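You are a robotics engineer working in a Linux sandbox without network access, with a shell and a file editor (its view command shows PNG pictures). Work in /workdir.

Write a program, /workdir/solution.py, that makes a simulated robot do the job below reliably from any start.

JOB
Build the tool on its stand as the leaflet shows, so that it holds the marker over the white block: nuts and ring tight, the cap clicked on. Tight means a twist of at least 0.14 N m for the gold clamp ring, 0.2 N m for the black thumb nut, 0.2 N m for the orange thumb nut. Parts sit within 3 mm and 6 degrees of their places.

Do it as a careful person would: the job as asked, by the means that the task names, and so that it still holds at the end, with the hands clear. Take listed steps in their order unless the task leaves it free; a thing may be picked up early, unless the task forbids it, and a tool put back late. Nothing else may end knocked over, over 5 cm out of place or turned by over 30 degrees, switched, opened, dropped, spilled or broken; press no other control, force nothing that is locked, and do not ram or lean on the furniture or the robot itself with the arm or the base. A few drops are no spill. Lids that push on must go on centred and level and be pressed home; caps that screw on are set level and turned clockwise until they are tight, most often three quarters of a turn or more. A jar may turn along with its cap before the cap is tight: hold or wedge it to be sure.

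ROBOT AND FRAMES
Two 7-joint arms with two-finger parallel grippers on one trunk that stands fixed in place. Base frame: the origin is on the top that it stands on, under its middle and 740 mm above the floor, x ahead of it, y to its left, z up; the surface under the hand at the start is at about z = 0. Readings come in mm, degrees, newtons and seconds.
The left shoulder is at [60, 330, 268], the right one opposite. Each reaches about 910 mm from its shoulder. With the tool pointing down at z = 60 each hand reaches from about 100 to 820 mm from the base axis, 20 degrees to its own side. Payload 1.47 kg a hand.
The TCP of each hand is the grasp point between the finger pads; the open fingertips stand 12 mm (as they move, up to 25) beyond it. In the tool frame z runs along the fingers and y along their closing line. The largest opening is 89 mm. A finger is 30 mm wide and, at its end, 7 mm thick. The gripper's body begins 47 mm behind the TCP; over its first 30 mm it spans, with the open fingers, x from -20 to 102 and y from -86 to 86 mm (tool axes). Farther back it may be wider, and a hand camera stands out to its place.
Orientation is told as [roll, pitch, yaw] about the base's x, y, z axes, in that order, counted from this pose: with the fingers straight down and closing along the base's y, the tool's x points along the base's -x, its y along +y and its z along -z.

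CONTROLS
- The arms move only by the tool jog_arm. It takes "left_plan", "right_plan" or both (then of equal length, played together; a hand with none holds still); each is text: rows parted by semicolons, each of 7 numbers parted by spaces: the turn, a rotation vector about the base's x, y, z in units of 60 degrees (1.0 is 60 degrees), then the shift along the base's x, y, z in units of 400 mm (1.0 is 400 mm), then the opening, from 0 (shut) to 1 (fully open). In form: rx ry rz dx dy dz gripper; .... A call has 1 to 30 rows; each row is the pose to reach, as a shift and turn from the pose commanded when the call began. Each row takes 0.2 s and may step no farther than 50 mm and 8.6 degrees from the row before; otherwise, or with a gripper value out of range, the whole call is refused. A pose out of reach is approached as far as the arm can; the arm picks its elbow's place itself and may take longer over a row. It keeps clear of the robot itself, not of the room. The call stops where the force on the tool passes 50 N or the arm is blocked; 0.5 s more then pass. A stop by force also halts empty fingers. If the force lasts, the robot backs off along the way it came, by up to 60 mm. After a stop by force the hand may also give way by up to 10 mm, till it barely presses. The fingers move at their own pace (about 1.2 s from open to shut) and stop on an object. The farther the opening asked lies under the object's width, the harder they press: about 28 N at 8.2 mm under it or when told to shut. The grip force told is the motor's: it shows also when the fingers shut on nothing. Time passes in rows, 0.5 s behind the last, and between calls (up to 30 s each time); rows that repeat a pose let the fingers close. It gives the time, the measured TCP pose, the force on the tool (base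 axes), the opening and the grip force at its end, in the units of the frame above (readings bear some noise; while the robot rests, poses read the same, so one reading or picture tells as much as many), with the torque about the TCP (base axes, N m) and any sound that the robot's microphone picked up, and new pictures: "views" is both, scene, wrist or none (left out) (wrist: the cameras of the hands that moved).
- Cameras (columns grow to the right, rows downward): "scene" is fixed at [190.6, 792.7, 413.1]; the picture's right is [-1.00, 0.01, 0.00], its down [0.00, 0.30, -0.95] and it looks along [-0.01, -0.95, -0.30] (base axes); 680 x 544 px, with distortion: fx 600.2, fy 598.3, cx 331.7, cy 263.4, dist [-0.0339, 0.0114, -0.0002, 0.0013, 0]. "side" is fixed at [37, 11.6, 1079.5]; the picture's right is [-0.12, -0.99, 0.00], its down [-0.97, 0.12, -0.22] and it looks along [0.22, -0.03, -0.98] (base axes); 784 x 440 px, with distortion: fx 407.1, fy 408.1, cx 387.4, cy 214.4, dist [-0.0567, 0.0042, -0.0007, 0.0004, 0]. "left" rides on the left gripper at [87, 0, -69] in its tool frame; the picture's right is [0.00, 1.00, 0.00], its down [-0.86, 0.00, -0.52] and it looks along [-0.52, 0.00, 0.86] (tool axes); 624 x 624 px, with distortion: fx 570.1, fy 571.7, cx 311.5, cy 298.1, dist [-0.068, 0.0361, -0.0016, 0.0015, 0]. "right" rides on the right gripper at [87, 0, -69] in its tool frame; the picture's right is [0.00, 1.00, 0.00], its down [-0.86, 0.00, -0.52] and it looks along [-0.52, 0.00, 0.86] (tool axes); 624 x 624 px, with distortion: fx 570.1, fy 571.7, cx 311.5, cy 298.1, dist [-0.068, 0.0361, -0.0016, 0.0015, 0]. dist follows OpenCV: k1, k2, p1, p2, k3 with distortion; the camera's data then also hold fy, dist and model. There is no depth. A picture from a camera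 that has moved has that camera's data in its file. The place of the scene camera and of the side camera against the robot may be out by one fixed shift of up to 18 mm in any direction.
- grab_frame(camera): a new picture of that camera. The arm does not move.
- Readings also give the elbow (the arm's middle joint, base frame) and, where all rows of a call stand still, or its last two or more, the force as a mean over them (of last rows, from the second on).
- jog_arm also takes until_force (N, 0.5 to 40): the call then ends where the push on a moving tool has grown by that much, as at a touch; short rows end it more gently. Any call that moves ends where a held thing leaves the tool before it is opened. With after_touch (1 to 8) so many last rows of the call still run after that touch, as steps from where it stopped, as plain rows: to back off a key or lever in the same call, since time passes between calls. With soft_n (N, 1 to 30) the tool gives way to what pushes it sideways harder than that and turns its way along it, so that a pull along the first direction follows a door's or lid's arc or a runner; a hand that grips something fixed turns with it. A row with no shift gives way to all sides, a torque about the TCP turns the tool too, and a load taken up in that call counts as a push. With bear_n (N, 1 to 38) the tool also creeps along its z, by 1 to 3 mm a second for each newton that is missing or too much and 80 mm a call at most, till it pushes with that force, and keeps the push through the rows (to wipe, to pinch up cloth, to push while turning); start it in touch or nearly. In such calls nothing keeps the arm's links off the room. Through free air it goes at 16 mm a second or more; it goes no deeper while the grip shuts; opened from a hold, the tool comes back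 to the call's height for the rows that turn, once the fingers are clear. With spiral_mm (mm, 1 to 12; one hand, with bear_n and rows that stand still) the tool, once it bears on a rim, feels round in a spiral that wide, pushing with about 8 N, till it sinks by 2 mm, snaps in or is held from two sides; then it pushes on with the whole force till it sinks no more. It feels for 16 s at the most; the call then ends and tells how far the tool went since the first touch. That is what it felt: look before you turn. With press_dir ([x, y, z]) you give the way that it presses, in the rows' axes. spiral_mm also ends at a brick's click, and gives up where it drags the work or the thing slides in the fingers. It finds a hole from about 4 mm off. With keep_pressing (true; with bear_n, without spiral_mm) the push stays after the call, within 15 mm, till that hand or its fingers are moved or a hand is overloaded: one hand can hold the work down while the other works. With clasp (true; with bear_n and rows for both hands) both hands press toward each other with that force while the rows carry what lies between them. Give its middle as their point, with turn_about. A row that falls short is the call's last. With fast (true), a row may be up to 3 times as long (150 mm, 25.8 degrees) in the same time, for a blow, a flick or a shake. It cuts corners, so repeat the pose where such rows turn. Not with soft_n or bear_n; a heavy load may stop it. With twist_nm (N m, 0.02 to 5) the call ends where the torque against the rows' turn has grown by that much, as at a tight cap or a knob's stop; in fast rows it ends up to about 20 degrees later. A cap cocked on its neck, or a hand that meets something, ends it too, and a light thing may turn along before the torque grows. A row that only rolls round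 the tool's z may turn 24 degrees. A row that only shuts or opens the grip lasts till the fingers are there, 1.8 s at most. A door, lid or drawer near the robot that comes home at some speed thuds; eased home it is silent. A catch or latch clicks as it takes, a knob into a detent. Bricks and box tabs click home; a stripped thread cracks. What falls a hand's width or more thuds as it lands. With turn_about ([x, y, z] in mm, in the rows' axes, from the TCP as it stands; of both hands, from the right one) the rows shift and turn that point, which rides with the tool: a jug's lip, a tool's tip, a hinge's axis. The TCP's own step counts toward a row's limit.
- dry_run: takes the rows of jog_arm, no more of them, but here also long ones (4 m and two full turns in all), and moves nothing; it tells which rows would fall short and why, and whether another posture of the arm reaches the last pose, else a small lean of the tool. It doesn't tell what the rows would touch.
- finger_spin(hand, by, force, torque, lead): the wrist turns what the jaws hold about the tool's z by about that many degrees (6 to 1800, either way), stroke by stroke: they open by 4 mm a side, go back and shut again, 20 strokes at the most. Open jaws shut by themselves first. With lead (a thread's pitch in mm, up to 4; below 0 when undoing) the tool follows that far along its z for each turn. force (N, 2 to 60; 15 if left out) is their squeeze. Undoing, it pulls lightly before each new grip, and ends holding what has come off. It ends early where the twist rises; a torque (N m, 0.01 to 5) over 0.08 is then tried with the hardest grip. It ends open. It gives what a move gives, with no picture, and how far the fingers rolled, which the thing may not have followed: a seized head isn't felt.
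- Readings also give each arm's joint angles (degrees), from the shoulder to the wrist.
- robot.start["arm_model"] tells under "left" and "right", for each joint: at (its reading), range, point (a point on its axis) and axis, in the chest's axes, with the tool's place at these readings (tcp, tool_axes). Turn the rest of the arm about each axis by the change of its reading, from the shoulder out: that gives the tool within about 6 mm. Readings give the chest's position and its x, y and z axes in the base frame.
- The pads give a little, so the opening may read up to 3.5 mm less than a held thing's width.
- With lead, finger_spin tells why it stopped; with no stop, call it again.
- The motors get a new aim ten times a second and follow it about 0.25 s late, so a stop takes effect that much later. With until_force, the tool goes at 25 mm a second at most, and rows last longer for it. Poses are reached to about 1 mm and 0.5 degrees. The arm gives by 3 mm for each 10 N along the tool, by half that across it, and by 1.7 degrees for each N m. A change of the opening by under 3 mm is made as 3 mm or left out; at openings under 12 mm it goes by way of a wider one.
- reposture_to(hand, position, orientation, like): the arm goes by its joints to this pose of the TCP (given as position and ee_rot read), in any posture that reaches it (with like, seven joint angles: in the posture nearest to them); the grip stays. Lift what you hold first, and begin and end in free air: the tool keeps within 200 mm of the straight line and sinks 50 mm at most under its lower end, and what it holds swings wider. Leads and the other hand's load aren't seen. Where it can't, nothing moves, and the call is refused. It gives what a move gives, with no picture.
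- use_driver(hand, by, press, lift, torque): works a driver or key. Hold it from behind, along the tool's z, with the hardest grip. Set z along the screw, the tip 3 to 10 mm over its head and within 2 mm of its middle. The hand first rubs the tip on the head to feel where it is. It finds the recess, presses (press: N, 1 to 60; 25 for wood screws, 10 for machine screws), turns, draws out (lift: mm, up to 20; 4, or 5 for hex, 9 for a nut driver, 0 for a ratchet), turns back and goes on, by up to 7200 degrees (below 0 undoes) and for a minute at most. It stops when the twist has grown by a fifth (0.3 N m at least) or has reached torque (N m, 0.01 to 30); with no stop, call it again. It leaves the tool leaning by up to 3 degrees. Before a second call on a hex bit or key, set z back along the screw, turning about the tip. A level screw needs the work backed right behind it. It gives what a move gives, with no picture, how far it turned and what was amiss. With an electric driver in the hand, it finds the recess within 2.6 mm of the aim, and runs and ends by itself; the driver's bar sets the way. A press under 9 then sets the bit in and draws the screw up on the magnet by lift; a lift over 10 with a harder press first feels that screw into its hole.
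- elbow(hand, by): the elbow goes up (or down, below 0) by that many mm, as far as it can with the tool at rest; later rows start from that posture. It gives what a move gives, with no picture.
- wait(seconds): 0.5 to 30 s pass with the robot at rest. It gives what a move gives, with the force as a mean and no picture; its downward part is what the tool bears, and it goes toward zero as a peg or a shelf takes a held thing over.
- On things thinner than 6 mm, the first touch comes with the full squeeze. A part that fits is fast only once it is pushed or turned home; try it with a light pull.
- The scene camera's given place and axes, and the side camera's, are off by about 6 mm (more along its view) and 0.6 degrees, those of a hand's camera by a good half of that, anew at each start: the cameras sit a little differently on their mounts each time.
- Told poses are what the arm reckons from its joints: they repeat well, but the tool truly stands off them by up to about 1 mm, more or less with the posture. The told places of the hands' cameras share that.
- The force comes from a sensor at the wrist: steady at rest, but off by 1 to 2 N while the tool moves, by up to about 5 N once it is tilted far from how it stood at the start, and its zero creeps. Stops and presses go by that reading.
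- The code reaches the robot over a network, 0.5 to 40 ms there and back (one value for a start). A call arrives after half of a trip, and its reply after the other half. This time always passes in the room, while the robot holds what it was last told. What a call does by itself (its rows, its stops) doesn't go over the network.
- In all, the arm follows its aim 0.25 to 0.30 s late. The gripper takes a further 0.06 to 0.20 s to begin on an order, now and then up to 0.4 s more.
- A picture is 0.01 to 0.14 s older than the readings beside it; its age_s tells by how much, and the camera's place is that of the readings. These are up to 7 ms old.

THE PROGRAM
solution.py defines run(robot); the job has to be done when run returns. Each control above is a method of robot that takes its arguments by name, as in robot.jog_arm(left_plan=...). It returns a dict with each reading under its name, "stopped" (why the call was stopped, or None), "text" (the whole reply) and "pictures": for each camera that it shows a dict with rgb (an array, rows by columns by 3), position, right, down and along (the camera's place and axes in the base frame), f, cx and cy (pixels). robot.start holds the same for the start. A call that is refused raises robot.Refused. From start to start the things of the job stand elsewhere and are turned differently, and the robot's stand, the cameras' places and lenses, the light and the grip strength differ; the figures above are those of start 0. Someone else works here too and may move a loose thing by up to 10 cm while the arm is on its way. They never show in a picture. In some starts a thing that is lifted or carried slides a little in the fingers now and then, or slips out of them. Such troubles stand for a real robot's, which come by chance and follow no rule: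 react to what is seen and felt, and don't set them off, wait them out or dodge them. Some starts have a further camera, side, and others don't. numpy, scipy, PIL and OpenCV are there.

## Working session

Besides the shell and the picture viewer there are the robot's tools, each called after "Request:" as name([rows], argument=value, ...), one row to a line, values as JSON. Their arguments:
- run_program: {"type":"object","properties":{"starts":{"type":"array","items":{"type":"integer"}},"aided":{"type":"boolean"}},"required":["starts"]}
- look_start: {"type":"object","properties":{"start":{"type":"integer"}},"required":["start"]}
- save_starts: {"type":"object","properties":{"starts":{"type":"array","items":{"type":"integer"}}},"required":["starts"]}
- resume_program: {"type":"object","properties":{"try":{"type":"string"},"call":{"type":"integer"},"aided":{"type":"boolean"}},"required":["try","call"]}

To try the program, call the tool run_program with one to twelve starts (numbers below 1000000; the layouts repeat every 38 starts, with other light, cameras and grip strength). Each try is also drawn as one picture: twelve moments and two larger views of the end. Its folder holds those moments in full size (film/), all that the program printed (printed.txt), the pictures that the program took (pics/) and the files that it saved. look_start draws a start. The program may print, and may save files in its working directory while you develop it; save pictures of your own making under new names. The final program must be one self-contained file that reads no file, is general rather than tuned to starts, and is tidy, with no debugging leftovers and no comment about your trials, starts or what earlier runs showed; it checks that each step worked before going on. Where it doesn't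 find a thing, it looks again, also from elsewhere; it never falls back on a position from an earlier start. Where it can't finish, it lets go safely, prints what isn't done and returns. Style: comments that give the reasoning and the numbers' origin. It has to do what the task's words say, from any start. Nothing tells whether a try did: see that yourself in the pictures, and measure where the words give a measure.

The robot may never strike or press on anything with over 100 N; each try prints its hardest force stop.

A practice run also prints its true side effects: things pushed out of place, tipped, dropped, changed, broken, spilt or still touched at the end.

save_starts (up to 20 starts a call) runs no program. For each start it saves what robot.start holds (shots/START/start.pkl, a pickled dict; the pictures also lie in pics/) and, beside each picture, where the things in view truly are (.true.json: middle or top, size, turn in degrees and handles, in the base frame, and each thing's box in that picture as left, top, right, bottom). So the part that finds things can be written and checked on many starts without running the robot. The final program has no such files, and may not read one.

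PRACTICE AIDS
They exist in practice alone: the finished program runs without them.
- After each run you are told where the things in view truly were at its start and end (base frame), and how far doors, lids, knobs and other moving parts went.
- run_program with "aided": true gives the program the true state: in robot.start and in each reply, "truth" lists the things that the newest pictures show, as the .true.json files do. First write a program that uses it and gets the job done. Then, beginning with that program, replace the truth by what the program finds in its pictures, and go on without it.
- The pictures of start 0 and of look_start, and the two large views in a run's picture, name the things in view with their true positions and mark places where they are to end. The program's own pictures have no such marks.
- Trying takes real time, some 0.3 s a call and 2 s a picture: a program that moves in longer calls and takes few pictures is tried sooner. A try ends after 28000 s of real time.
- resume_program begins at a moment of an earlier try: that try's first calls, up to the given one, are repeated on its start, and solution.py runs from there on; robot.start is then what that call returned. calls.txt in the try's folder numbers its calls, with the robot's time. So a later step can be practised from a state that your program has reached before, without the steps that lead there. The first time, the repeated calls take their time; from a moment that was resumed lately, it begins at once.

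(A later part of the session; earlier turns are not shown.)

```bash
cd /workdir; cat src/h_job.py
```

```text
# ---------------------------------------------------------------- taking a part and putting it down

SHINY = ("rod", "spring")       # their glints mislead a close fit
CLOSE = (10, 6, 4, 3, 2, 2)     # reaches for a fit from close by
UP = (0.0, 0.0, 1.0)


def measure_hold(hand, view):
    """Follow the load's sliding in the fingers. The model's own errors drop out, as only the change counts.

    One picture hardly tells down from aside, and a part slides the way that it is pulled; so
    down is tried first, and any other way must fit clearly better.
    """
    thing = hand.load
    if hand.seen is not None:
        T, support = max((fit(view, thing.shape, shifted(view.tool @ hand.seen, z=-slide), (0.03, 0.03, 3, 0.03, 0.03, 0.03))
                          for slide in (0, 3, 6)), key=lambda f: f[1])
        free, free_support = fit(view, thing.shape, T, (1.5, 0.5, 0.1, 0.3, 1, 1), CLOSE, axes=view.tool)
        if max(support, free_support) > 0.35:
            seen = inverse(view.tool) @ (free if free_support > support + 0.05 else T)
            hand.hold, hand.seen = seen @ inverse(hand.seen) @ hand.hold, seen
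    thing.pose = view.tool @ hand.hold


def come_in(pick, thing):
    """Bring the open fingers round a part. It is measured from afar, and again with the fingertips just over it."""
    hand, cell = pick.hand, pick.hand.cell
    T = pick.start @ inverse(pick.hold)
    hand.travel(backed(T, APPROACH), way_in(Surroundings(hand, [thing], later=True), T)[1], opening=pick.opening)
    hand.enter(-T[:3, 2])
    just_over = fingertip(pick.opening) - carry(pick.hold, thing.shape.skin)[:, 2].min() + 6
    for least in (0.5, 0.3)[:1 if thing.base else 2]:
        relocate(cell, hand.look(), thing, least)
        if not alike(thing.pose, pick.start, 10, 10):
            raise Trouble(f"the {thing.kind} has moved")
        T = thing.pose @ inverse(pick.hold)
        hand.move(backed(T, just_over))
    if hand.feel([shifted(T, z=3 * pick.grazing)], 8):
        raise Trouble(f"the fingers met something on the way to the {thing.kind}")
    if pick.grazing:
        # The floor is felt, as a millimetre matters here. The fingertips come forward as they shut.
        touched = hand.feel([shifted(T, z=-4)], 3, step=0.7)
        hand.move(shifted(hand.aim, z=0.7 + max(fingertip(pick.width) - fingertip(pick.opening), 0)) if touched else T)
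        thing.pose = shifted(thing.pose, z=hand.pose[2, 3] - T[2, 3])


def take(pick, thing):
    hand = pick.hand
    hand.cell.make_way(hand)
    hand.pick, thing.pose = pick, pick.start
    come_in(pick, thing)
    hand.set_fingers(0)
    if not -4.5 < hand.width - pick.width < 3:
        thing.lost = True
        raise Trouble(f"the fingers closed to {hand.width:.0f} mm on the {thing.kind}")
    # The pads have centred the part and turned it square, and it still rests where it did.
    hand.pick = pick._replace(start=thing.pose)
    hand.load, hand.held, hand.hold, hand.seen = thing, hand.width, inverse(hand.pose) @ thing.pose, None
    hand.hold[1, 3] = pick.hold[1, 3]
    if thing.kind not in SHINY:
        view, others = hand.look(), hand.cell.solids(without=[thing])
        lean = 0.01 if abs(wrap(tilt_of(thing.pose), 90)) < 1 else 2
        T, support = fit(view, thing.shape, view.tool @ hand.hold, (1, 1, 0.01, lean, lean, 1), CLOSE, others)
        hand.hold = inverse(view.tool) @ T if support > 0.4 else hand.hold
        T, support = fit(view, thing.shape, view.tool @ hand.hold, (1.5, 0.5, 0.1, 0.3, 1, 1), others=others, axes=view.tool)
        hand.seen = inverse(view.tool) @ T if support > 0.4 else None
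    hand.leave()


def let_go(hand, opening, farther=0.0):
    hand.load = None
    hand.set_fingers(opening)
    hand.leave(farther)


def set_down(hand, spot):
    """Leave the load at a pose, on the table or where it was taken; a touch tells when it is down."""
    thing = hand.load
    T = shifted(spot @ inverse(hand.hold), z=max(1 - lowest(hand_boxes(hand.width)[:2], spot @ inverse(hand.hold)), 0))
    hand.travel(backed(T, APPROACH), way_in(Surroundings(hand, later=True), T)[1])
    hand.enter(-T[:3, 2])
    before = hand.hold
    measure_hold(hand, hand.look())
    T = T @ before @ inverse(hand.hold)
    over = shifted(T, z=6)
    hand.move(backed(over, 40))
    if not hand.feel([over], 6):
        hand.feel([shifted(T, z=-5)], 3, step=1)
    thing.pose = come_to_rest(thing.shape, shifted(spot, *(hand.pose @ hand.hold - spot)[:2, 3]))
    thing.lost = (hand.pose @ hand.hold)[2, 3] > spot[2, 3] + 7       # it will fall, and may tumble
    let_go(hand, hand.pick.opening)


def fetch(cell, step):
    """Get a part for the step into a hand that can seat it. Returns that hand."""
    for _ in range(4):
        _, thing, pick, spot = plan(cell, step, [(t, t.pose) for t in cell.all_of(step.kind) if not t.placed])
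        if pick is None:
            break
        pick.hand.failures.append(pick.start @ inverse(pick.hold))      # in case this comes to nothing
        take(pick, thing)
        if spot is None:
            return pick.hand
        thing.base = None
        set_down(pick.hand, spot)
        if thing.lost:
            find(cell, thing)
    raise Trouble(f"no way to take the {step.kind}")


# ---------------------------------------------------------------- working at the stand

def measure_work(cell, view, part):
    """Measure the stand with all that is on it, which takes out the arm's own error in this posture.

    Heights are better known than seen. The part that matters next has some play of its
    own, so it is then measured by itself.
    """
    stand, work = cell.stand, [t for t in cell.known() if t.placed]
    cell.move(stand, fit(view, stand.shape, stand.pose, (1.5, 1.5, 0.01, 0.01, 0.01, 0.3), (8, 5, 3, 2),
                         cell.solids(without=[stand] + work), riders=[(t.shape, t.pose) for t in work if t.kind != "spring"])[0])
    if part is not stand:
        cell.move(part, fit(view, part.shape, part.pose, (0.5, 0.5, 0.01, 0.05, 0.05, 0.01 if part.kind in ROUND else 0.5),
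                            (8, 5, 3, 2), cell.solids(without=[part]))[0])


def go_over(hands, step, holds, opening):
    """Bring the best of the hands over the step's place, and look. Returns the hand, its hold, the yaw and the view."""
    options = [(*best_seat(Surroundings(hand, [step.thing], later=True), step, hold, opening), hand, hold)
               for hand in hands for hold in holds]
    # A hand that is parked has a long way to come.
    _, yaw, joints, hand, hold = min(options, key=lambda o: o[0] + norm(o[3].pose[:2, 3] - step.seat(0)[:2, 3]) / 250)
    if yaw is None:
        raise Trouble(f"no room for a hand at the place of the {step.kind}")
    T = shifted(step.seat(yaw), z=step.fall) @ inverse(hold)
    step.tried = hand, T
    hand.cell.make_way(hand)
    hand.travel(shifted(T, z=step.entry + VIEW_GAP), joints, opening=None if hand.load else opening)
    hand.enter(UP)
    return hand, hold, yaw, hand.look()


def height_over(hand, seat):
    return (inverse(seat) @ hand.pose @ hand.hold)[2, 3]


# A hole's chamfer draws a part in from about 1.3 mm off; these shifts leave no gap out to 4 mm.
ASIDE = np.r_[[(0, 0, 0)], hoop(1.6, 0, 6), hoop(3.1, 0, 12)]


def lower(hand, step, seat, height):
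    """Slide the load down its guide from a height until it rests.

    Where it catches on a rim, it is lifted and tried again a little aside. At a narrows, the hand
    feels round for the way in. Where it sticks in between, the guide draws the hand into line.
    """
    def at(height):
        return shifted(seat, *ASIDE[catches]) @ pose(z=height) @ inverse(hand.hold)

    def near(marks, height):
        return any(abs(height - mark) <= 4.5 for mark in marks)

    rest, catches, jams = step.rest + step.fall, 0, 0
    # A rod or spring may have slid unseen in the fingers, and a nut has yet to find its thread.
    low_enough = rest + (7 if step.kind in SHINY else 4.5 if step.torque else 2.5)
    while catches < len(ASIDE) and jams < 5:
        hand.move(at(height + 3), within=np.inf)
        # A stop comes 0.3 s late, so the rows are short wherever a touch is likely.
        heights = np.arange(rest - (0 if step.fall else 4.4), height + 2, 1.25)[::-1]
        hand.feel([at(h) for h in heights if near((*step.rims, *step.narrows, rest), h)], 6, step=40)
        height = height_over(hand, seat)
        if height > low_enough:
            measure_hold(hand, hand.look())
            if near(step.rims, height):
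                catches += 1
            elif near(step.narrows, height):
                hand.bear(8, 2, spiral_mm=2.5)
                catches, jams = 0, jams + 1
            else:
                hand.bear(10, 4, soft_n=2)
                seat, catches, jams = shifted(seat, *(hand.pose @ hand.hold - seat)[:2, 3]), 0, jams + 1
            height = height_over(hand, seat)
        if height <= low_enough:
            return
    raise Trouble(f"the {step.kind} does not go in")


def swing(hand, T, thing):
    """Room to roll the hand about an upright tool pose: the turn to the start of a stroke, and the stroke (degrees)."""
    around, boxes = Surroundings(hand, [thing]), swept(hand_boxes(GRIPS[thing.kind][0].width + RELEASE), 10)
    least, ends = min(around.gap(boxes, T) - 0.5, 4), []
    for way in (-5, 5):
        turn = 0
        while (abs(turn) < 180 and abs(hand.joints[6] - turn - way) < 168
               and around.gap(boxes, turned(T, turn + way, T[:3, 3])) >= least):
            turn += way
        ends.append(turn)
    stroke = min(ends[1] - ends[0], 180)
    if stroke < 20:
        raise Trouble(f"no room to turn the {thing.kind}")
    return np.clip(stroke / 2, ends[0] + stroke, ends[1]), stroke


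def rolled_from(hand, T):
    """How far the hand has rolled clockwise from the tool pose T."""
    return (yaw_of(T) - yaw_of(hand.pose) + 90) % 360 - 90


def regrip(hand, T, width):
    """Open, roll back to the tool pose T, and grip again. A row that only rolls may turn by 24 degrees."""
    angle = rolled_from(hand, T)
    rows = [hand.aim] + [T @ pose(yaw=left) for left in np.linspace(angle, 0, int(abs(angle) / 23) + 2)]
    hand.jog([(P, width + RELEASE) for P in rows] + [(T, 0)])


def start_thread(hand, step, seat, height):
    """Set a nut on its thread and turn it under a light push, until it holds against a pull."""
    begin, stroke = swing(hand, seat @ inverse(hand.hold), hand.load)
    seat, zero = turned(seat, begin, seat[:3, 3]), hand.reading("force")[2]
    for again in range(5):
        lower(hand, step, seat, height)
        if again or height_over(hand, seat) > step.rest + 1.3:
            hand.bear(8, 2, spiral_mm=3)
        hand.roll(stroke, 12, bear_n=5)
        level, height = hand.pose, height_over(hand, seat)
        # A stud holds back at once; the ring's holder rides on the springs and takes the longer lift.
        for lift in (2.5, 6):
            hand.move(shifted(level, z=lift), 2, np.inf)
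            if zero - hand.reading("force")[2] > 2:
                hand.move(level)
                step.turned = stroke
                return
        hand.roll(-stroke, 12)
    raise Trouble(f"the {step.kind} does not take its thread")


def install(hand, step):
    """Put the load on its place and let go."""
    opening = hand.pick.width + RELEASE
    _, _, yaw, view = go_over([hand], step, [hand.hold], opening)
    measure_hold(hand, view)
    measure_work(hand.cell, view, step.base.thing)
    (start_thread if step.torque else lower)(hand, step, step.seat(yaw), step.entry + 7)
    step.note(hand.load, yaw)
    let_go(hand, opening, 20)


def reach(cell, step, holds, opening, part=None):
    """Bring an empty hand over a part that is on its place. Returns the hand and the tool pose for the hold."""
    hand, hold, yaw, view = go_over(cell.hands, step, holds, opening)
    measure_work(cell, view, part or step.base.thing)
    return hand, step.thing.pose @ pose(yaw=yaw) @ inverse(hold)


def enclose(hand, T):
    """Go down to T with open fingers."""
    hand.move(shifted(T, z=25))
    if hand.feel([T], 8):
        raise Trouble("the fingers met something at the stand")


def tighten(cell, step):
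    """Run a nut down stroke by stroke; once it is snug, go on by 3 degrees at a time and read the twist at rest.

    The threads advance 1 mm a turn. The twist is taken to 1.6 times what is asked, or to 1.25 times if the pads slip.
    """
    thing, grip = step.thing, GRIPS[step.kind][0]
    hand, T = reach(cell, step, [hold_of(grip, 0)], grip.width + RELEASE)
    begin, stroke = swing(hand, T, thing)
    T = turned(T, begin, T[:3, 3])
    enclose(hand, shifted(T, z=max(step.rest - step.turned / 360, 0)))
    zero, snug = hand.reading("torque")[2], False
    while step.turned < 360 * (step.rest + 4):
        regrip(hand, shifted(T, z=max(step.rest - step.turned / 360, 0)), grip.width)
        if abs(hand.width - grip.width) > 4:
            step.undo()
            raise Trouble(f"the {step.kind} is not on its thread")
        if snug:
            twists = [0]
            while twists[-1] < 1.6 * step.torque and 3 * len(twists) <= min(stroke, 60):
                hand.roll(3, 1.5)
                twists.append(hand.reading("torque")[2] - zero)
            if twists[-1] >= 1.6 * step.torque or min(twists[-4:]) >= 1.25 * step.torque:
                let_go(hand, grip.width + RELEASE, 20)
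                return
            snug = twists[-1] > 0.06
        else:       # fast while it surely has 2 mm left to go
            snug = hand.roll(stroke, 24 if step.turned + stroke < 360 * (step.rest - 2) else 8, twist_nm=0.1)
        step.turned += rolled_from(hand, T)
    step.turned = 360 * step.rest
    raise Trouble(f"the {step.kind} does not get tight")


def press_home(cell, step):
    """Press on a slender part's top with shut fingers; the height at which it stops tells that it is in.

    The cap is pressed harder and harder until it is heard to snap on.
    """
    top = step.thing.shape.edges[:, 2].max()
    hand, T = reach(cell, step, [inverse(tool_pose((0, 0, top + fingertip(0)), 0))], 0)
    if not hand.feel([shifted(T, z=12)], 5, step=5):
        hand.feel([shifted(T, z=-6)], 4, step=1)
    for force in step.presses if -5 < hand.pose[2, 3] - T[2, 3] < 15 else ():
        if not any("snap" in sound for sound in cell.sounds[step.begun:]):
            hand.bear(force, 8)
    height = hand.pose[2, 3] - T[2, 3]
    hand.leave()
    if abs(height) > 3:
        step.undo()
        raise Trouble(f"the top of the {step.kind} is {height:.0f} mm off")
    if step.kind == "cap" and not any("snap" in sound for sound in cell.sounds[step.begun:]):
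        raise Trouble("the cap has not clicked")


def sits(cell, step, view, height=0.0):
    """Whether a picture shows the part on its place, or so much higher."""
    measure_work(cell, view, step.base.thing)
    shape, T = step.thing.shape, shifted(step.thing.pose, z=height)
    if step.kind == "spring":
        return polish([Clues(view, [], "spring", T[:3, 3])], shape, T, STANDING, (1, 0.7))[0] > 0.15
    seen, support = fit(view, shape, T, (0.5, 0.5, 3, 2, 2, 2), CLOSE, cell.solids(without=[step.thing]))
    return support > 0.45 and norm(carry(seen, shape.middle) - carry(T, shape.middle)) < 3


def check(cell, step):
    """Look at the part from where the hand is; if that leaves a doubt, from three more sides."""
    hand = step.tried[0]
    if not (sits(cell, step, hand.look()) or any(sits(cell, step, view) for view in look_round([hand], step.thing.middle))):
        step.undo()
        raise Trouble(f"the {step.kind} does not show on its place")


def stayed(cell, step, thing):
    """Whether a part that was lost over its place has ended up on it."""
    if step.thing or thing.kind != step.kind or norm(thing.pose[:2, 3] - step.seat(0)[:2, 3]) > 10:
        return False
    step.note(thing, min(step.yaws, key=lambda yaw: norm(turn_between(step.seat(yaw), thing.pose))))
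    views = look_round(cell.hands, thing.middle)
    if max(sum(sits(cell, step, view, height) for view in views) for height in {0, step.rest}) <= len(views) / 2:
        step.undo()
    return thing.placed


def true_up(cell, step, handle, holds, width):
    """Tightening drags the step's part round within its play, which takes the marker aside by up to 3 mm.
    Grip it by the handle and shift it back, with some slack for the give of the arm."""
    slack, aside = 3.0 if handle is step else 0.7, cell.stand.pose[:3, 1]
    for _ in range(4):
        hand, T = reach(cell, handle, holds, width + RELEASE, step.thing)
        true = step.true_pose()
        marker = carry(inverse(true) @ cell.stand.pose, (MARKER_AT, 0, 0))
        error = (carry(true, marker) - carry(step.thing.pose, marker)) @ aside
        if abs(error) < 0.9:
            break
        enclose(hand, T)
        hand.set_fingers(0)
        # The body's column is 0.6 as far from the studs as the marker is.
        shift = error * (0.6 if handle is step else 1) + np.sign(error) * slack
        hand.jog([(P, 0) for P in hand.rows([shifted(hand.aim, *shift * aside)], 1)])
        let_go(hand, width + RELEASE)
    if hand.way_out:
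        hand.leave()
```

```bash
cd /workdir; cat src/e_hand.py src/i_run.py
```

```text
# ---------------------------------------------------------------- clearance and moves

class Thing:
    """A part or a piece of furniture, at the pose where it was last seen. It moves along with its base."""

    def __init__(self, kind, T, base=None):
        self.kind, self.shape, self.pose, self.base = kind, SHAPES[kind], T, base
        self.placed = self.lost = False

    @property
    def middle(self):
        return carry(self.pose, self.shape.middle)


def ball_skin(count=160):
    z = np.linspace(-1, 1, count)
    angle = np.arange(count) * np.pi * (3 - np.sqrt(5))
    return np.c_[np.sqrt(1 - z * z) * np.cos(angle), np.sqrt(1 - z * z) * np.sin(angle), z]


def box_corners(boxes):
    return np.concatenate([list(itertools.product(*box.T)) for box in boxes])


def lowest(boxes, T):
    return carry(T, box_corners(boxes))[:, 2].min()


def box_gap(boxes, T, points):
    """How near the points come to boxes that are given in the frame T (up to 60 mm)."""
    local = carry(inverse(T), points)
    local = local[((local > boxes.min((0, 1)) - 60) & (local < boxes.max((0, 1)) + 60)).all(1)]
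    outside = np.maximum(boxes[:, None, 0] - local, local - boxes[:, None, 1]).clip(0)
    return float(np.sqrt((outside * outside).sum(-1).min(initial=3600)))


def swept(boxes, travel):
    """The room that the boxes take when the tool comes in along its z."""
    return boxes - np.array([(0, 0, travel), (0, 0, 0)])


def backed(T, distance):
    return T @ pose(z=-distance)


# The robot refuses a move that brings a hand within about 200 mm of the other arm's shoulder.
SHOULDER_ROOM = np.concatenate([hoop(165, z, 48) for z in range(230, 701, 20)])
COLUMN_SKIN = np.concatenate([hoop(60, z, 48) + (*column, 0) for column in COLUMNS for z in range(0, 320, 8)])


def column_cost(T):
    """The robot keeps the room of the open gripper about 70 mm, give or take 10, from a column's axis."""
    if norm(T[:2, 3] - COLUMNS).min() > 290:
        return 0.0
    gap = box_gap(hand_boxes(FULL_OPENING), T, COLUMN_SKIN)
    return 10 * max(1 - gap / 25, 0) ** 2 if gap > 0 else np.inf


class Surroundings:
    """All that one arm must keep clear of, as points: the things, and the other arm.

    A plan for later moves leaves that arm out, as it will have made way by then. For a part
    that lies on something, that top is the floor, and what is lower doesn't count.
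    """

    def __init__(self, hand, skip=(), later=False, floor=0.0):
        self.hand, self.floor, other = hand, floor, hand.other
        clouds = [carry(t.pose, t.shape.skin) for t in hand.cell.known(without=[hand.load, *skip])]
        clouds.append(SHOULDER_ROOM + other.arm.shoulder * (1, 1, 0))
        if not later:
            clouds += [middle + r * ball_skin() for middle, r in zip(other.arm.balls(other.joints), other.arm.ball_radius)]
            clouds.append(carry(other.pose, box_corners(hand_boxes(other.width))))
        points = np.concatenate(clouds)
        self.points, self.tree = points[points[:, 2] > floor + 1], cKDTree(points, balanced_tree=False)

    def gap(self, boxes, T):
        return box_gap(boxes, T, self.points)

    def arm_gap(self, joints):
        """The room round the links from the elbow on; the upper arm only sweeps over its own column."""
        arm = self.hand.arm
        balls = arm.balls(joints)[..., 5:, :]
        distance = np.minimum(self.tree.query(balls, distance_upper_bound=150)[0], balls[..., 2])
        return (distance - arm.ball_radius[5:]).min(-1)

    def tool_gap(self, T, opening):
        """The room round the gripper and its load, the table included."""
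        return min(self.hand.lowest_point(T, opening), *(self.gap(*solid) for solid in self.hand.bulk(T, opening)))

    def posture(self, poses):
        """The easiest posture at the first pose from which the arm can pass through the rest, and its cost."""
        arm, later, total = self.hand.arm, None, None
        for T in poses[::-1]:
            joints = arm.postures(T)
            joints = joints[np.argsort(arm.strain(joints))[:30]]
            if not len(joints):
                return np.inf, None
            gap = self.arm_gap(joints)
            cost = (arm.strain(joints) + np.where(gap > 5, (1 - gap / 50).clip(0) * 3, np.inf)) / len(poses)
            if later is not None:
                change = np.abs(joints[:, None] - later)
                cost += (total + (change[..., [0, 2, 4]].max(-1) / 30) ** 2
                         + np.where(change.max(-1) > 110, np.inf, 0)).min(1)
            later, total = joints, cost
        return float(total.min()) + max(map(column_cost, poses)), later[total.argmin()]


def between(A, B, count):
    """Poses on the straight way from A to B, in count steps."""
    twist = np.r_[B[:3, 3] - A[:3, 3], np.radians(turn_between(A, B))]
    return [twisted(A, twist * k / count, A[:3, 3]) for k in range(1, count + 1)]


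GIVE = 0.5              # how far a push leaves the tool behind its aim, in mm for each newton
OVER_PARTS = 114.0      # the hands cross the bench above the tallest loose part, the body (108 mm)


class Hand:
    """One arm with its gripper and camera."""

    def __init__(self, cell, side):
        self.cell, self.side = cell, side
        chest = pose(*cell.readings["chest position"])
        chest[:3, :3] = np.transpose(cell.readings["chest axes"])
        self.arm = Arm(cell.readings["arm_model"][side], chest)
        self.mount = np.eye(4)
        self.aim = self.pose            # the pose last commanded, from which rows count
        self.opening = FULL_OPENING     # as last asked; 0 when it grips
        self.load = self.hold = None    # what it holds, and that thing's pose in the tool frame
        self.seen = self.held = None    # that pose as the camera shows it, and the opening read on gripping
        self.pick = None                # how and where it was taken
        self.way_out = None             # in a tight place: the direction out, and how far along it the free air begins
        self.failures = []              # tool poses at which something went wrong

    def reading(self, name):
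        return np.array(self.cell.readings[f"{self.side}_{name}"], float)

    @property
    def other(self):
        return self.cell.hands[self is self.cell.hands[0]]

    @property
    def pose(self):
        return pose(*self.reading("position"), *self.reading("ee_rot")[::-1]) @ DOWN

    @property
    def joints(self):
        return self.reading("joint angles")

    @property
    def width(self):
        return float(self.reading("grip_width"))

    def bulk(self, T, opening):
        """The boxes round the gripper and its load at the tool pose T, each set with its frame."""
        return [(hand_boxes(opening), T)] + ([(self.load.shape.bounds, T @ self.hold)] if self.load else [])

    def lowest_point(self, T, opening):
        return min(lowest(*solid) for solid in self.bulk(T, opening))

    def distrust(self, T):
        """The extra cost of a pose like those that failed before."""
        return 3 * sum(alike(T, failure, 25, 25) for failure in self.failures)

    def look(self):
        picture = self.cell.call("grab_frame", camera=self.side)["pictures"][self.side]
        return View(picture, self, self.width)

    def plan(self, rows):
        """jog_arm's text for (pose, opening) rows."""
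        numbers = [np.r_[turn_between(self.aim, T) / 60, (T[:3, 3] - self.aim[:3, 3]) / 400, min(opening / FULL_OPENING, 1)]
                   for T, opening in rows]
        return {f"{self.side}_plan": "; ".join(" ".join(f"{n:.6f}" for n in row) for row in numbers)}

    def act(self, control, aim=None, **arguments):
        """Call a control that moves this hand. Friction leaves it up to 0.7 mm off its aim; if it
        is farther off, or was stopped, or finds its own way, the robot has taken a new aim where it is."""
        reply = self.cell.call(control, **arguments)
        kept = (aim is not None and not reply["stopped"] and norm(aim[:3, 3] - self.pose[:3, 3]) < 1.5 + 0.4 * norm(self.reading("force"))
                and norm(turn_between(aim, self.pose)) < 1.5)
        self.aim = aim if kept else shifted(self.pose, z=-GIVE * self.reading("force")[2] * ("bear_n" in arguments))
        if self.load and ("left the tool" in str(reply["stopped"]) or self.width < self.held - 3.5):
            thing, self.load = self.load, None
            thing.pose, thing.lost = self.pose @ self.hold, True
            raise Trouble(f"the {thing.kind} slipped out of the fingers")
        return reply

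    def jog(self, rows, **options):
        """Play (pose, opening) rows. Returns why they were stopped, or None."""
        aim = None if "bear_n" in options else rows[-1][0]
        self.opening = rows[-1][1]
        return self.act("jog_arm", aim, views="none", **self.plan(rows), **options)["stopped"]

    def rows(self, stops, step):
        """Poses on the straight ways from stop to stop; a row may turn by 8.6 degrees at most."""
        poses = [self.aim]
        for T in stops:
            count = max(norm(T[:3, 3] - poses[-1][:3, 3]) / step, norm(turn_between(poses[-1], T)) / 8)
            poses += between(poses[-1], T, int(np.clip(np.ceil(count), 1, 28)))
        return poses[1:]

    def move(self, T, step=40.0, within=5.0):
        """Go straight to T through free air, and get within so many mm of it."""
        stopped = self.jog([(P, self.opening) for P in self.rows([T], step) + [T]])
        if stopped or norm(self.pose[:3, 3] - T[:3, 3]) > within:
            raise Blocked(f"the {self.side} hand did not get through: {stopped or 'out of reach'}")

    def enter(self, outward):
        """Note the way out, before going from here into a tight place."""
        self.way_out = np.array(outward), np.dot(outward, self.aim[:3, 3])

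    def leave(self, farther=0.0):
        """Go back out; it does no harm if the arm falls a little short."""
        outward, level = self.way_out
        self.move(shifted(self.aim, *outward * max(level + farther - outward @ self.aim[:3, 3], 0)), 25, np.inf)
        self.way_out = None

    def feel(self, stops, force, step=4.0):
        """Go through the stops until the push has grown by the force. Returns whether it touched."""
        return bool(self.jog([(P, self.opening) for P in self.rows(stops, step)], until_force=force))

    def set_fingers(self, opening):
        self.jog([(self.aim, opening)] * 2)

    def bear(self, force, rows=3, **options):
        """Creep down until the tool pushes with the force."""
        self.jog([(self.aim, self.opening)] * rows, bear_n=force, press_dir=[0, 0, -1], **options)

    def roll(self, angle, pace, **options):
        """Turn about the tool's axis, clockwise from above, by so many degrees a row."""
        count = int(np.ceil(abs(angle) / pace))
        return self.jog([(self.aim @ pose(yaw=angle * k / count), self.opening) for k in range(1, count + 1)], **options)

    def exit(self, T, joints, level, around, opening):
        """A straight way from T up to a level, and a little aside if that gives more room or reach.

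        Returns the pose and the posture at its end, or None.
        """
        best, least = (-np.inf, None), min(around.tool_gap(T, opening), 10) - 1
        for aside in np.r_[[(0, 0, 0)], hoop(60, 0, 8), hoop(130, 0, 8), hoop(220, 0, 8)]:
            P = shifted(T, *aside[:2], max(level - T[2, 3], 0))
            if norm(P[:3, 3] - T[:3, 3]) < 3:
                P, posture = T, joints
            else:
                postures = self.arm.postures(P)
                postures = postures[np.abs(postures - joints).max(1) < 60]
                if not len(postures):
                    continue
                posture = postures[(norm(postures - joints) / 30 + self.arm.strain(postures)).argmin()]
            strained = max(self.arm.strain(posture) - self.arm.strain(joints), 0)
            merit = min(around.tool_gap(P, opening), 25) - norm(aside) / 15 - 4 * strained
            if merit > best[0] and all(around.tool_gap(Q, opening) >= least for Q in between(T, P, 8)):
                best = merit, (P, posture)
            if best[0] > 21:
                break
        return best[1]

    def route(self, T, joints, around, floor, opening):
        """The lowest clear way to T: up, across by the joints, and down. Returns the ends and the postures across."""
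        arm = self.arm

        def clear(a, b):
            """A move by the joints may stray a little from the straight joint path, so it gets 20 mm of room."""
            path = np.linspace(a, b, int(np.abs(b - a).max() / 4) + 2)
            if around.arm_gap(path).min() < 5:
                return False
            poses = arm.tool(path)
            least = max(min(20, *(around.tool_gap(poses[k], opening) - 2 for k in (0, -1))), 7)
            return all(around.tool_gap(P, opening) > least for P in poses)

        floor = max(min(self.pose[2, 3], T[2, 3]), floor)
        if norm(T[:2, 3] - self.pose[:2, 3]) > 20 or norm(turn_between(self.pose, T)) > 20:
            floor = max(floor, *(P[2, 3] - self.lowest_point(P, opening) + OVER_PARTS for P in (self.pose, T)))
        for detour, level in itertools.product((False, True), np.arange(floor, floor + 420, 40)):
            ends = self.exit(self.pose, self.joints, level, around, opening), self.exit(T, joints, level, around, opening)
            if None in ends:
                continue
            (up, over), stops = zip(*ends)
            if detour:      # by way of an easy posture, 350 mm out from the shoulder
                toward = np.radians(np.mean([stop[0] + stop[2] for stop in stops]) * arm.axes[0, 2])
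                spot = arm.shoulder[:2] + 350 * np.array([np.cos(toward), np.sin(toward)])
                easy = around.posture([tool_pose((*spot, max(level, 380)), np.degrees(toward) + 180)])[1]
                stops = stops[0], easy, stops[1]
            if stops[1] is not None and all(clear(a, b) for a, b in zip(stops, stops[1:])):
                return up, stops, over
        raise Trouble(f"no clear way for the {self.side} hand")

    def reposture(self, T, joints):
        angles = Rotation.from_matrix((T @ DOWN)[:3, :3]).as_euler("xyz", degrees=True)
        reply = self.act("reposture_to", T, hand=self.side, position=T[:3, 3].tolist(),
                         orientation=angles.tolist(), like=joints.tolist())
        if reply["stopped"]:
            raise Blocked(f"the {self.side} arm was stopped: {reply['stopped']}")

    def travel(self, T, joints=None, floor=0.0, opening=None):
        """Go to a pose in free air, in the given posture or else the easiest, crossing no lower than the floor."""
        around = Surroundings(self)
        joints = around.posture([T])[1] if joints is None else joints
        if joints is None:
            raise Trouble(f"out of the {self.side} hand's reach")
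        if opening is not None and opening < self.opening - 1:
            self.set_fingers(opening)
        # reposture_to wants the tool near the straight line, so a wide swing goes in legs of so many degrees.
        for leg in (70, 35, 20):
            up, stops, over = self.route(T, joints, around, floor, max(self.width, opening or 0))
            legs = [q for a, b in zip(stops, stops[1:])
                    for q in np.linspace(a, b, int(np.abs(b - a)[:6].max() / leg) + 2)[1:]]
            try:
                if norm(up[:3, 3] - self.pose[:3, 3]) > 1:
                    self.move(up)
                if opening is not None and opening > self.opening + 1:
                    self.set_fingers(opening)
                for q in legs[:-1]:
                    self.reposture(self.arm.tool(q), q)
                self.reposture(over, legs[-1])
                if over is not T:
                    self.move(T)
                return
            except Blocked as why:
                print(f"{why}; trying a higher way")
                floor = up[2, 3] + 40
        raise Trouble(f"the {self.side} hand can't get there")


class Cell:
    """The robot, its latest readings, and what is known of the bench."""

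    def __init__(self, robot):
        self.robot, self.readings = robot, robot.start
        self.hands = [Hand(self, side) for side in ("left", "right")]
        self.things = [Thing("trunk", pose())]
        self.sounds = []

    def call(self, control, **arguments):
        try:
            reply = getattr(self.robot, control)(**arguments)
        except self.robot.Refused as why:
            raise Blocked(f"{control} was refused: {why}") from why
        self.readings = reply if "left_position" in reply else self.readings
        self.sounds.append(str(reply.get("heard", "")))
        return reply

    def all_of(self, kind):
        return [thing for thing in self.things if thing.kind == kind]

    @property
    def stand(self):
        return next(iter(self.all_of("stand")), None)

    def known(self, without=()):
        return [thing for thing in self.things if not thing.lost and thing not in without]

    def solids(self, without=()):
        """The things that may hide others in a picture, as (shape, pose) pairs."""
        return [(t.shape, t.pose) for t in self.known(without) if t.kind != "walls"]

    def move(self, thing, T):
        """Note a thing's new pose, and that of all that rides on it."""
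        for rider in self.things:
            if rider.base is thing:
                self.move(rider, T @ inverse(thing.pose) @ rider.pose)
        thing.pose = T

    def on_bench(self, points):
        """The bench reaches 650 mm to each side of the stand; until that is found, the middle is searched."""
        x, y = self.stand.pose[:2, 3] if self.stand else (100, 0)
        return (np.abs(points[:, 1] - y) < (630 if self.stand else 400)) & (points[:, 0] < x + 380) & (points[:, 0] > -60)

    def make_way(self, hand, floor=0.0):
        """Park the other hand high up, out on its own side."""
        other = hand.other
        side = np.sign(other.arm.shoulder[1])
        if other.pose[2, 3] > 430 and side * other.pose[1, 3] > 480:
            return
        around = Surroundings(other)
        for azimuth in (85, 70, 55, 40):
            spot = other.arm.shoulder[:2] + carry(pose(yaw=side * azimuth), (270, 0, 0))[:2]
            T = tool_pose((*spot, 460), side * (azimuth + 110))
            cost, joints = around.posture([T])
            if cost < 1 and around.tool_gap(T, FULL_OPENING) > 45:
                other.travel(T, joints, floor)
                return
        raise Trouble(f"no room to park the {other.side} hand")


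# ---------------------------------------------------------------- the job

class Step:
    """One part's place: a point and some yaws in the frame of the part that an earlier step has put on.

    rims are the heights over the seat at which the part may catch on its way down, and narrows
    those with under 0.7 mm of play. It is let go at the height rest, from where it is screwed
    or pressed home; or it falls the last bit.
    """

    def __init__(self, kind, base, place, yaws, rims, narrows=(), rest=0.0, fall=0.0, torque=0.0, presses=()):
        self.kind, self.base, self.place, self.yaws = kind, base, place, yaws
        self.rims, self.narrows, self.entry = rims, narrows, max([*rims, *narrows])
        self.rest, self.fall, self.torque, self.presses = rest, fall, torque, presses
        self.thing = None       # the part, once it is on
        self.tried = None       # the hand and its pose at the last try
        self.turned = 0.0       # how far a nut has been run down
        self.begun = 0          # how many replies had come before this step
        self.truing = None      # what true_up is to do after it

    def seat(self, yaw):
        return self.base.thing.pose @ pose(*self.place, yaw)

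    def true_pose(self):
        """The place if no part had any play."""
        return self.base.true_pose() @ pose(*self.place) if self.base else self.thing.pose

    def note(self, thing, yaw):
        """The part is on its place."""
        thing.pose, thing.base = self.seat(0 if thing.kind in ROUND else yaw), self.base.thing
        thing.placed, thing.lost, self.thing = True, False, thing

    def undo(self):
        """The part is not on its place after all."""
        self.thing.placed, self.thing.lost, self.thing.base = False, True, None
        self.thing, self.turned = None, 0.0


BODY_AT = STUDS[0] - BAR_HOLES[0]
CARRIAGE_AT = ROD_HOLE[0] - CARRIAGE_HOLES
MARKER_AT = BODY_AT + CARRIAGE_AT + HOLDER


def leaflet(stand):
    """The steps in the leaflet's order. The heights follow from the parts' sizes and the depths of their holes."""
    base = Step("stand", None, None, None, [0])
    base.thing = stand
    body = Step("body", base, (BODY_AT, 0, PLATE_TOP + 75), (0,), [20])
    nuts = [Step("black nut", base, (x, 0, 100.8), ANY, [6.2], rest=6.2, torque=0.2) for x in STUDS]
    carriage = Step("carriage", body, (CARRIAGE_AT, 0, 23.8), (0,), [75])
    marker = Step("marker", carriage, (HOLDER, 0, -29), ANY, [65], [28], presses=[6])
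    ring = Step("ring", carriage, (HOLDER, 0, 30), ANY, [56], [32, 5.5], rest=2.5, torque=0.14)
    nuts[1].truing = body, body, [inverse(tool_pose((COLUMN_STUD, 0, 94), yaw)) for yaw in ACROSS], 24
    ring.truing = carriage, ring, [hold_of(GRIPS["ring"][0], 0)], GRIPS["ring"][0].width
    rod_places = [(ROD_HOLE[0], side * ROD_HOLE[1]) for side in (-1, 1)]
    return [Step("mount", base, (PEG, 0, PLATE_TOP), ACROSS, [6]),
            Step("block", base, (PEG, 0, PLATE_TOP + 24.3), (0,), [9.5]),
            *(Step("post", base, (x, 0, PLATE_TOP), SQUARE, [STUD_TOP - PLATE_TOP]) for x in STUDS),
            body,
            *nuts,
            *(Step("rod", body, (*place, 4), ANY, [20], presses=[8]) for place in rod_places),
            carriage,
            *(Step("spring", body, (*place, 53.5), ANY, [45], fall=10) for place in rod_places),
            Step("plate", body, (COLUMN_STUD + 11, 0, 88.8), (0,), [19.2, 10]),
            Step("orange nut", body, (COLUMN_STUD, 0, 100.7), ANY, [6.6], rest=6.6, torque=0.2),
            marker,
            ring,
            Step("cap", marker, (0, 0, 99.5), ANY, [], [22], rest=4, presses=[20, 27, 34])]


def recover(cell):
    """After trouble: get out of any tight place, and put a load back where it was taken."""
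    for hand in cell.hands:
        for _ in range(3):
            try:
                if hand.way_out and hand.load:
                    hand.leave()
                elif hand.way_out:
                    let_go(hand, max(hand.opening, hand.width + RELEASE * (hand.opening == 0)))
                if hand.load:
                    set_down(hand, hand.pick.start)
                break
            except Trouble as why:
                print(why)


def do_step(cell, step):
    """Put a part on and make it fast. A part may slip or be moved at any time, so the step gets ten tries."""
    step.begun = len(cell.sounds)
    for hand in cell.hands:
        hand.failures.clear()
    for _ in range(10):
        for thing in cell.things:
            if thing.lost and not stayed(cell, step, thing):
                find(cell, thing)
        step.tried = None
        try:
            if not step.thing:
                install(fetch(cell, step), step)
            if step.torque:
                tighten(cell, step)
            if step.presses:
                press_home(cell, step)
            elif step.tried:
                check(cell, step)
            if step.truing:
                true_up(cell, *step.truing)
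            return
        except Trouble as why:
            print(why)
            if step.tried and "slipped" not in str(why):
                step.tried[0].failures.append(step.tried[1])
            recover(cell)
    raise Trouble(f"the {step.kind} could not be put on")


def run(robot):
    cell, left = Cell(robot), None
    try:
        Survey(cell).run()
        left = leaflet(cell.stand)
        while left:
            do_step(cell, left[0])
            left.pop(0)
        print("The tool is built.")
    except Trouble as why:
        print(f"Giving up, as {why}. Not done:", ", ".join(step.kind for step in left) if left else "all")
    for hand in cell.hands:
        try:
            cell.make_way(hand)
        except Trouble as why:
            print(why)
```

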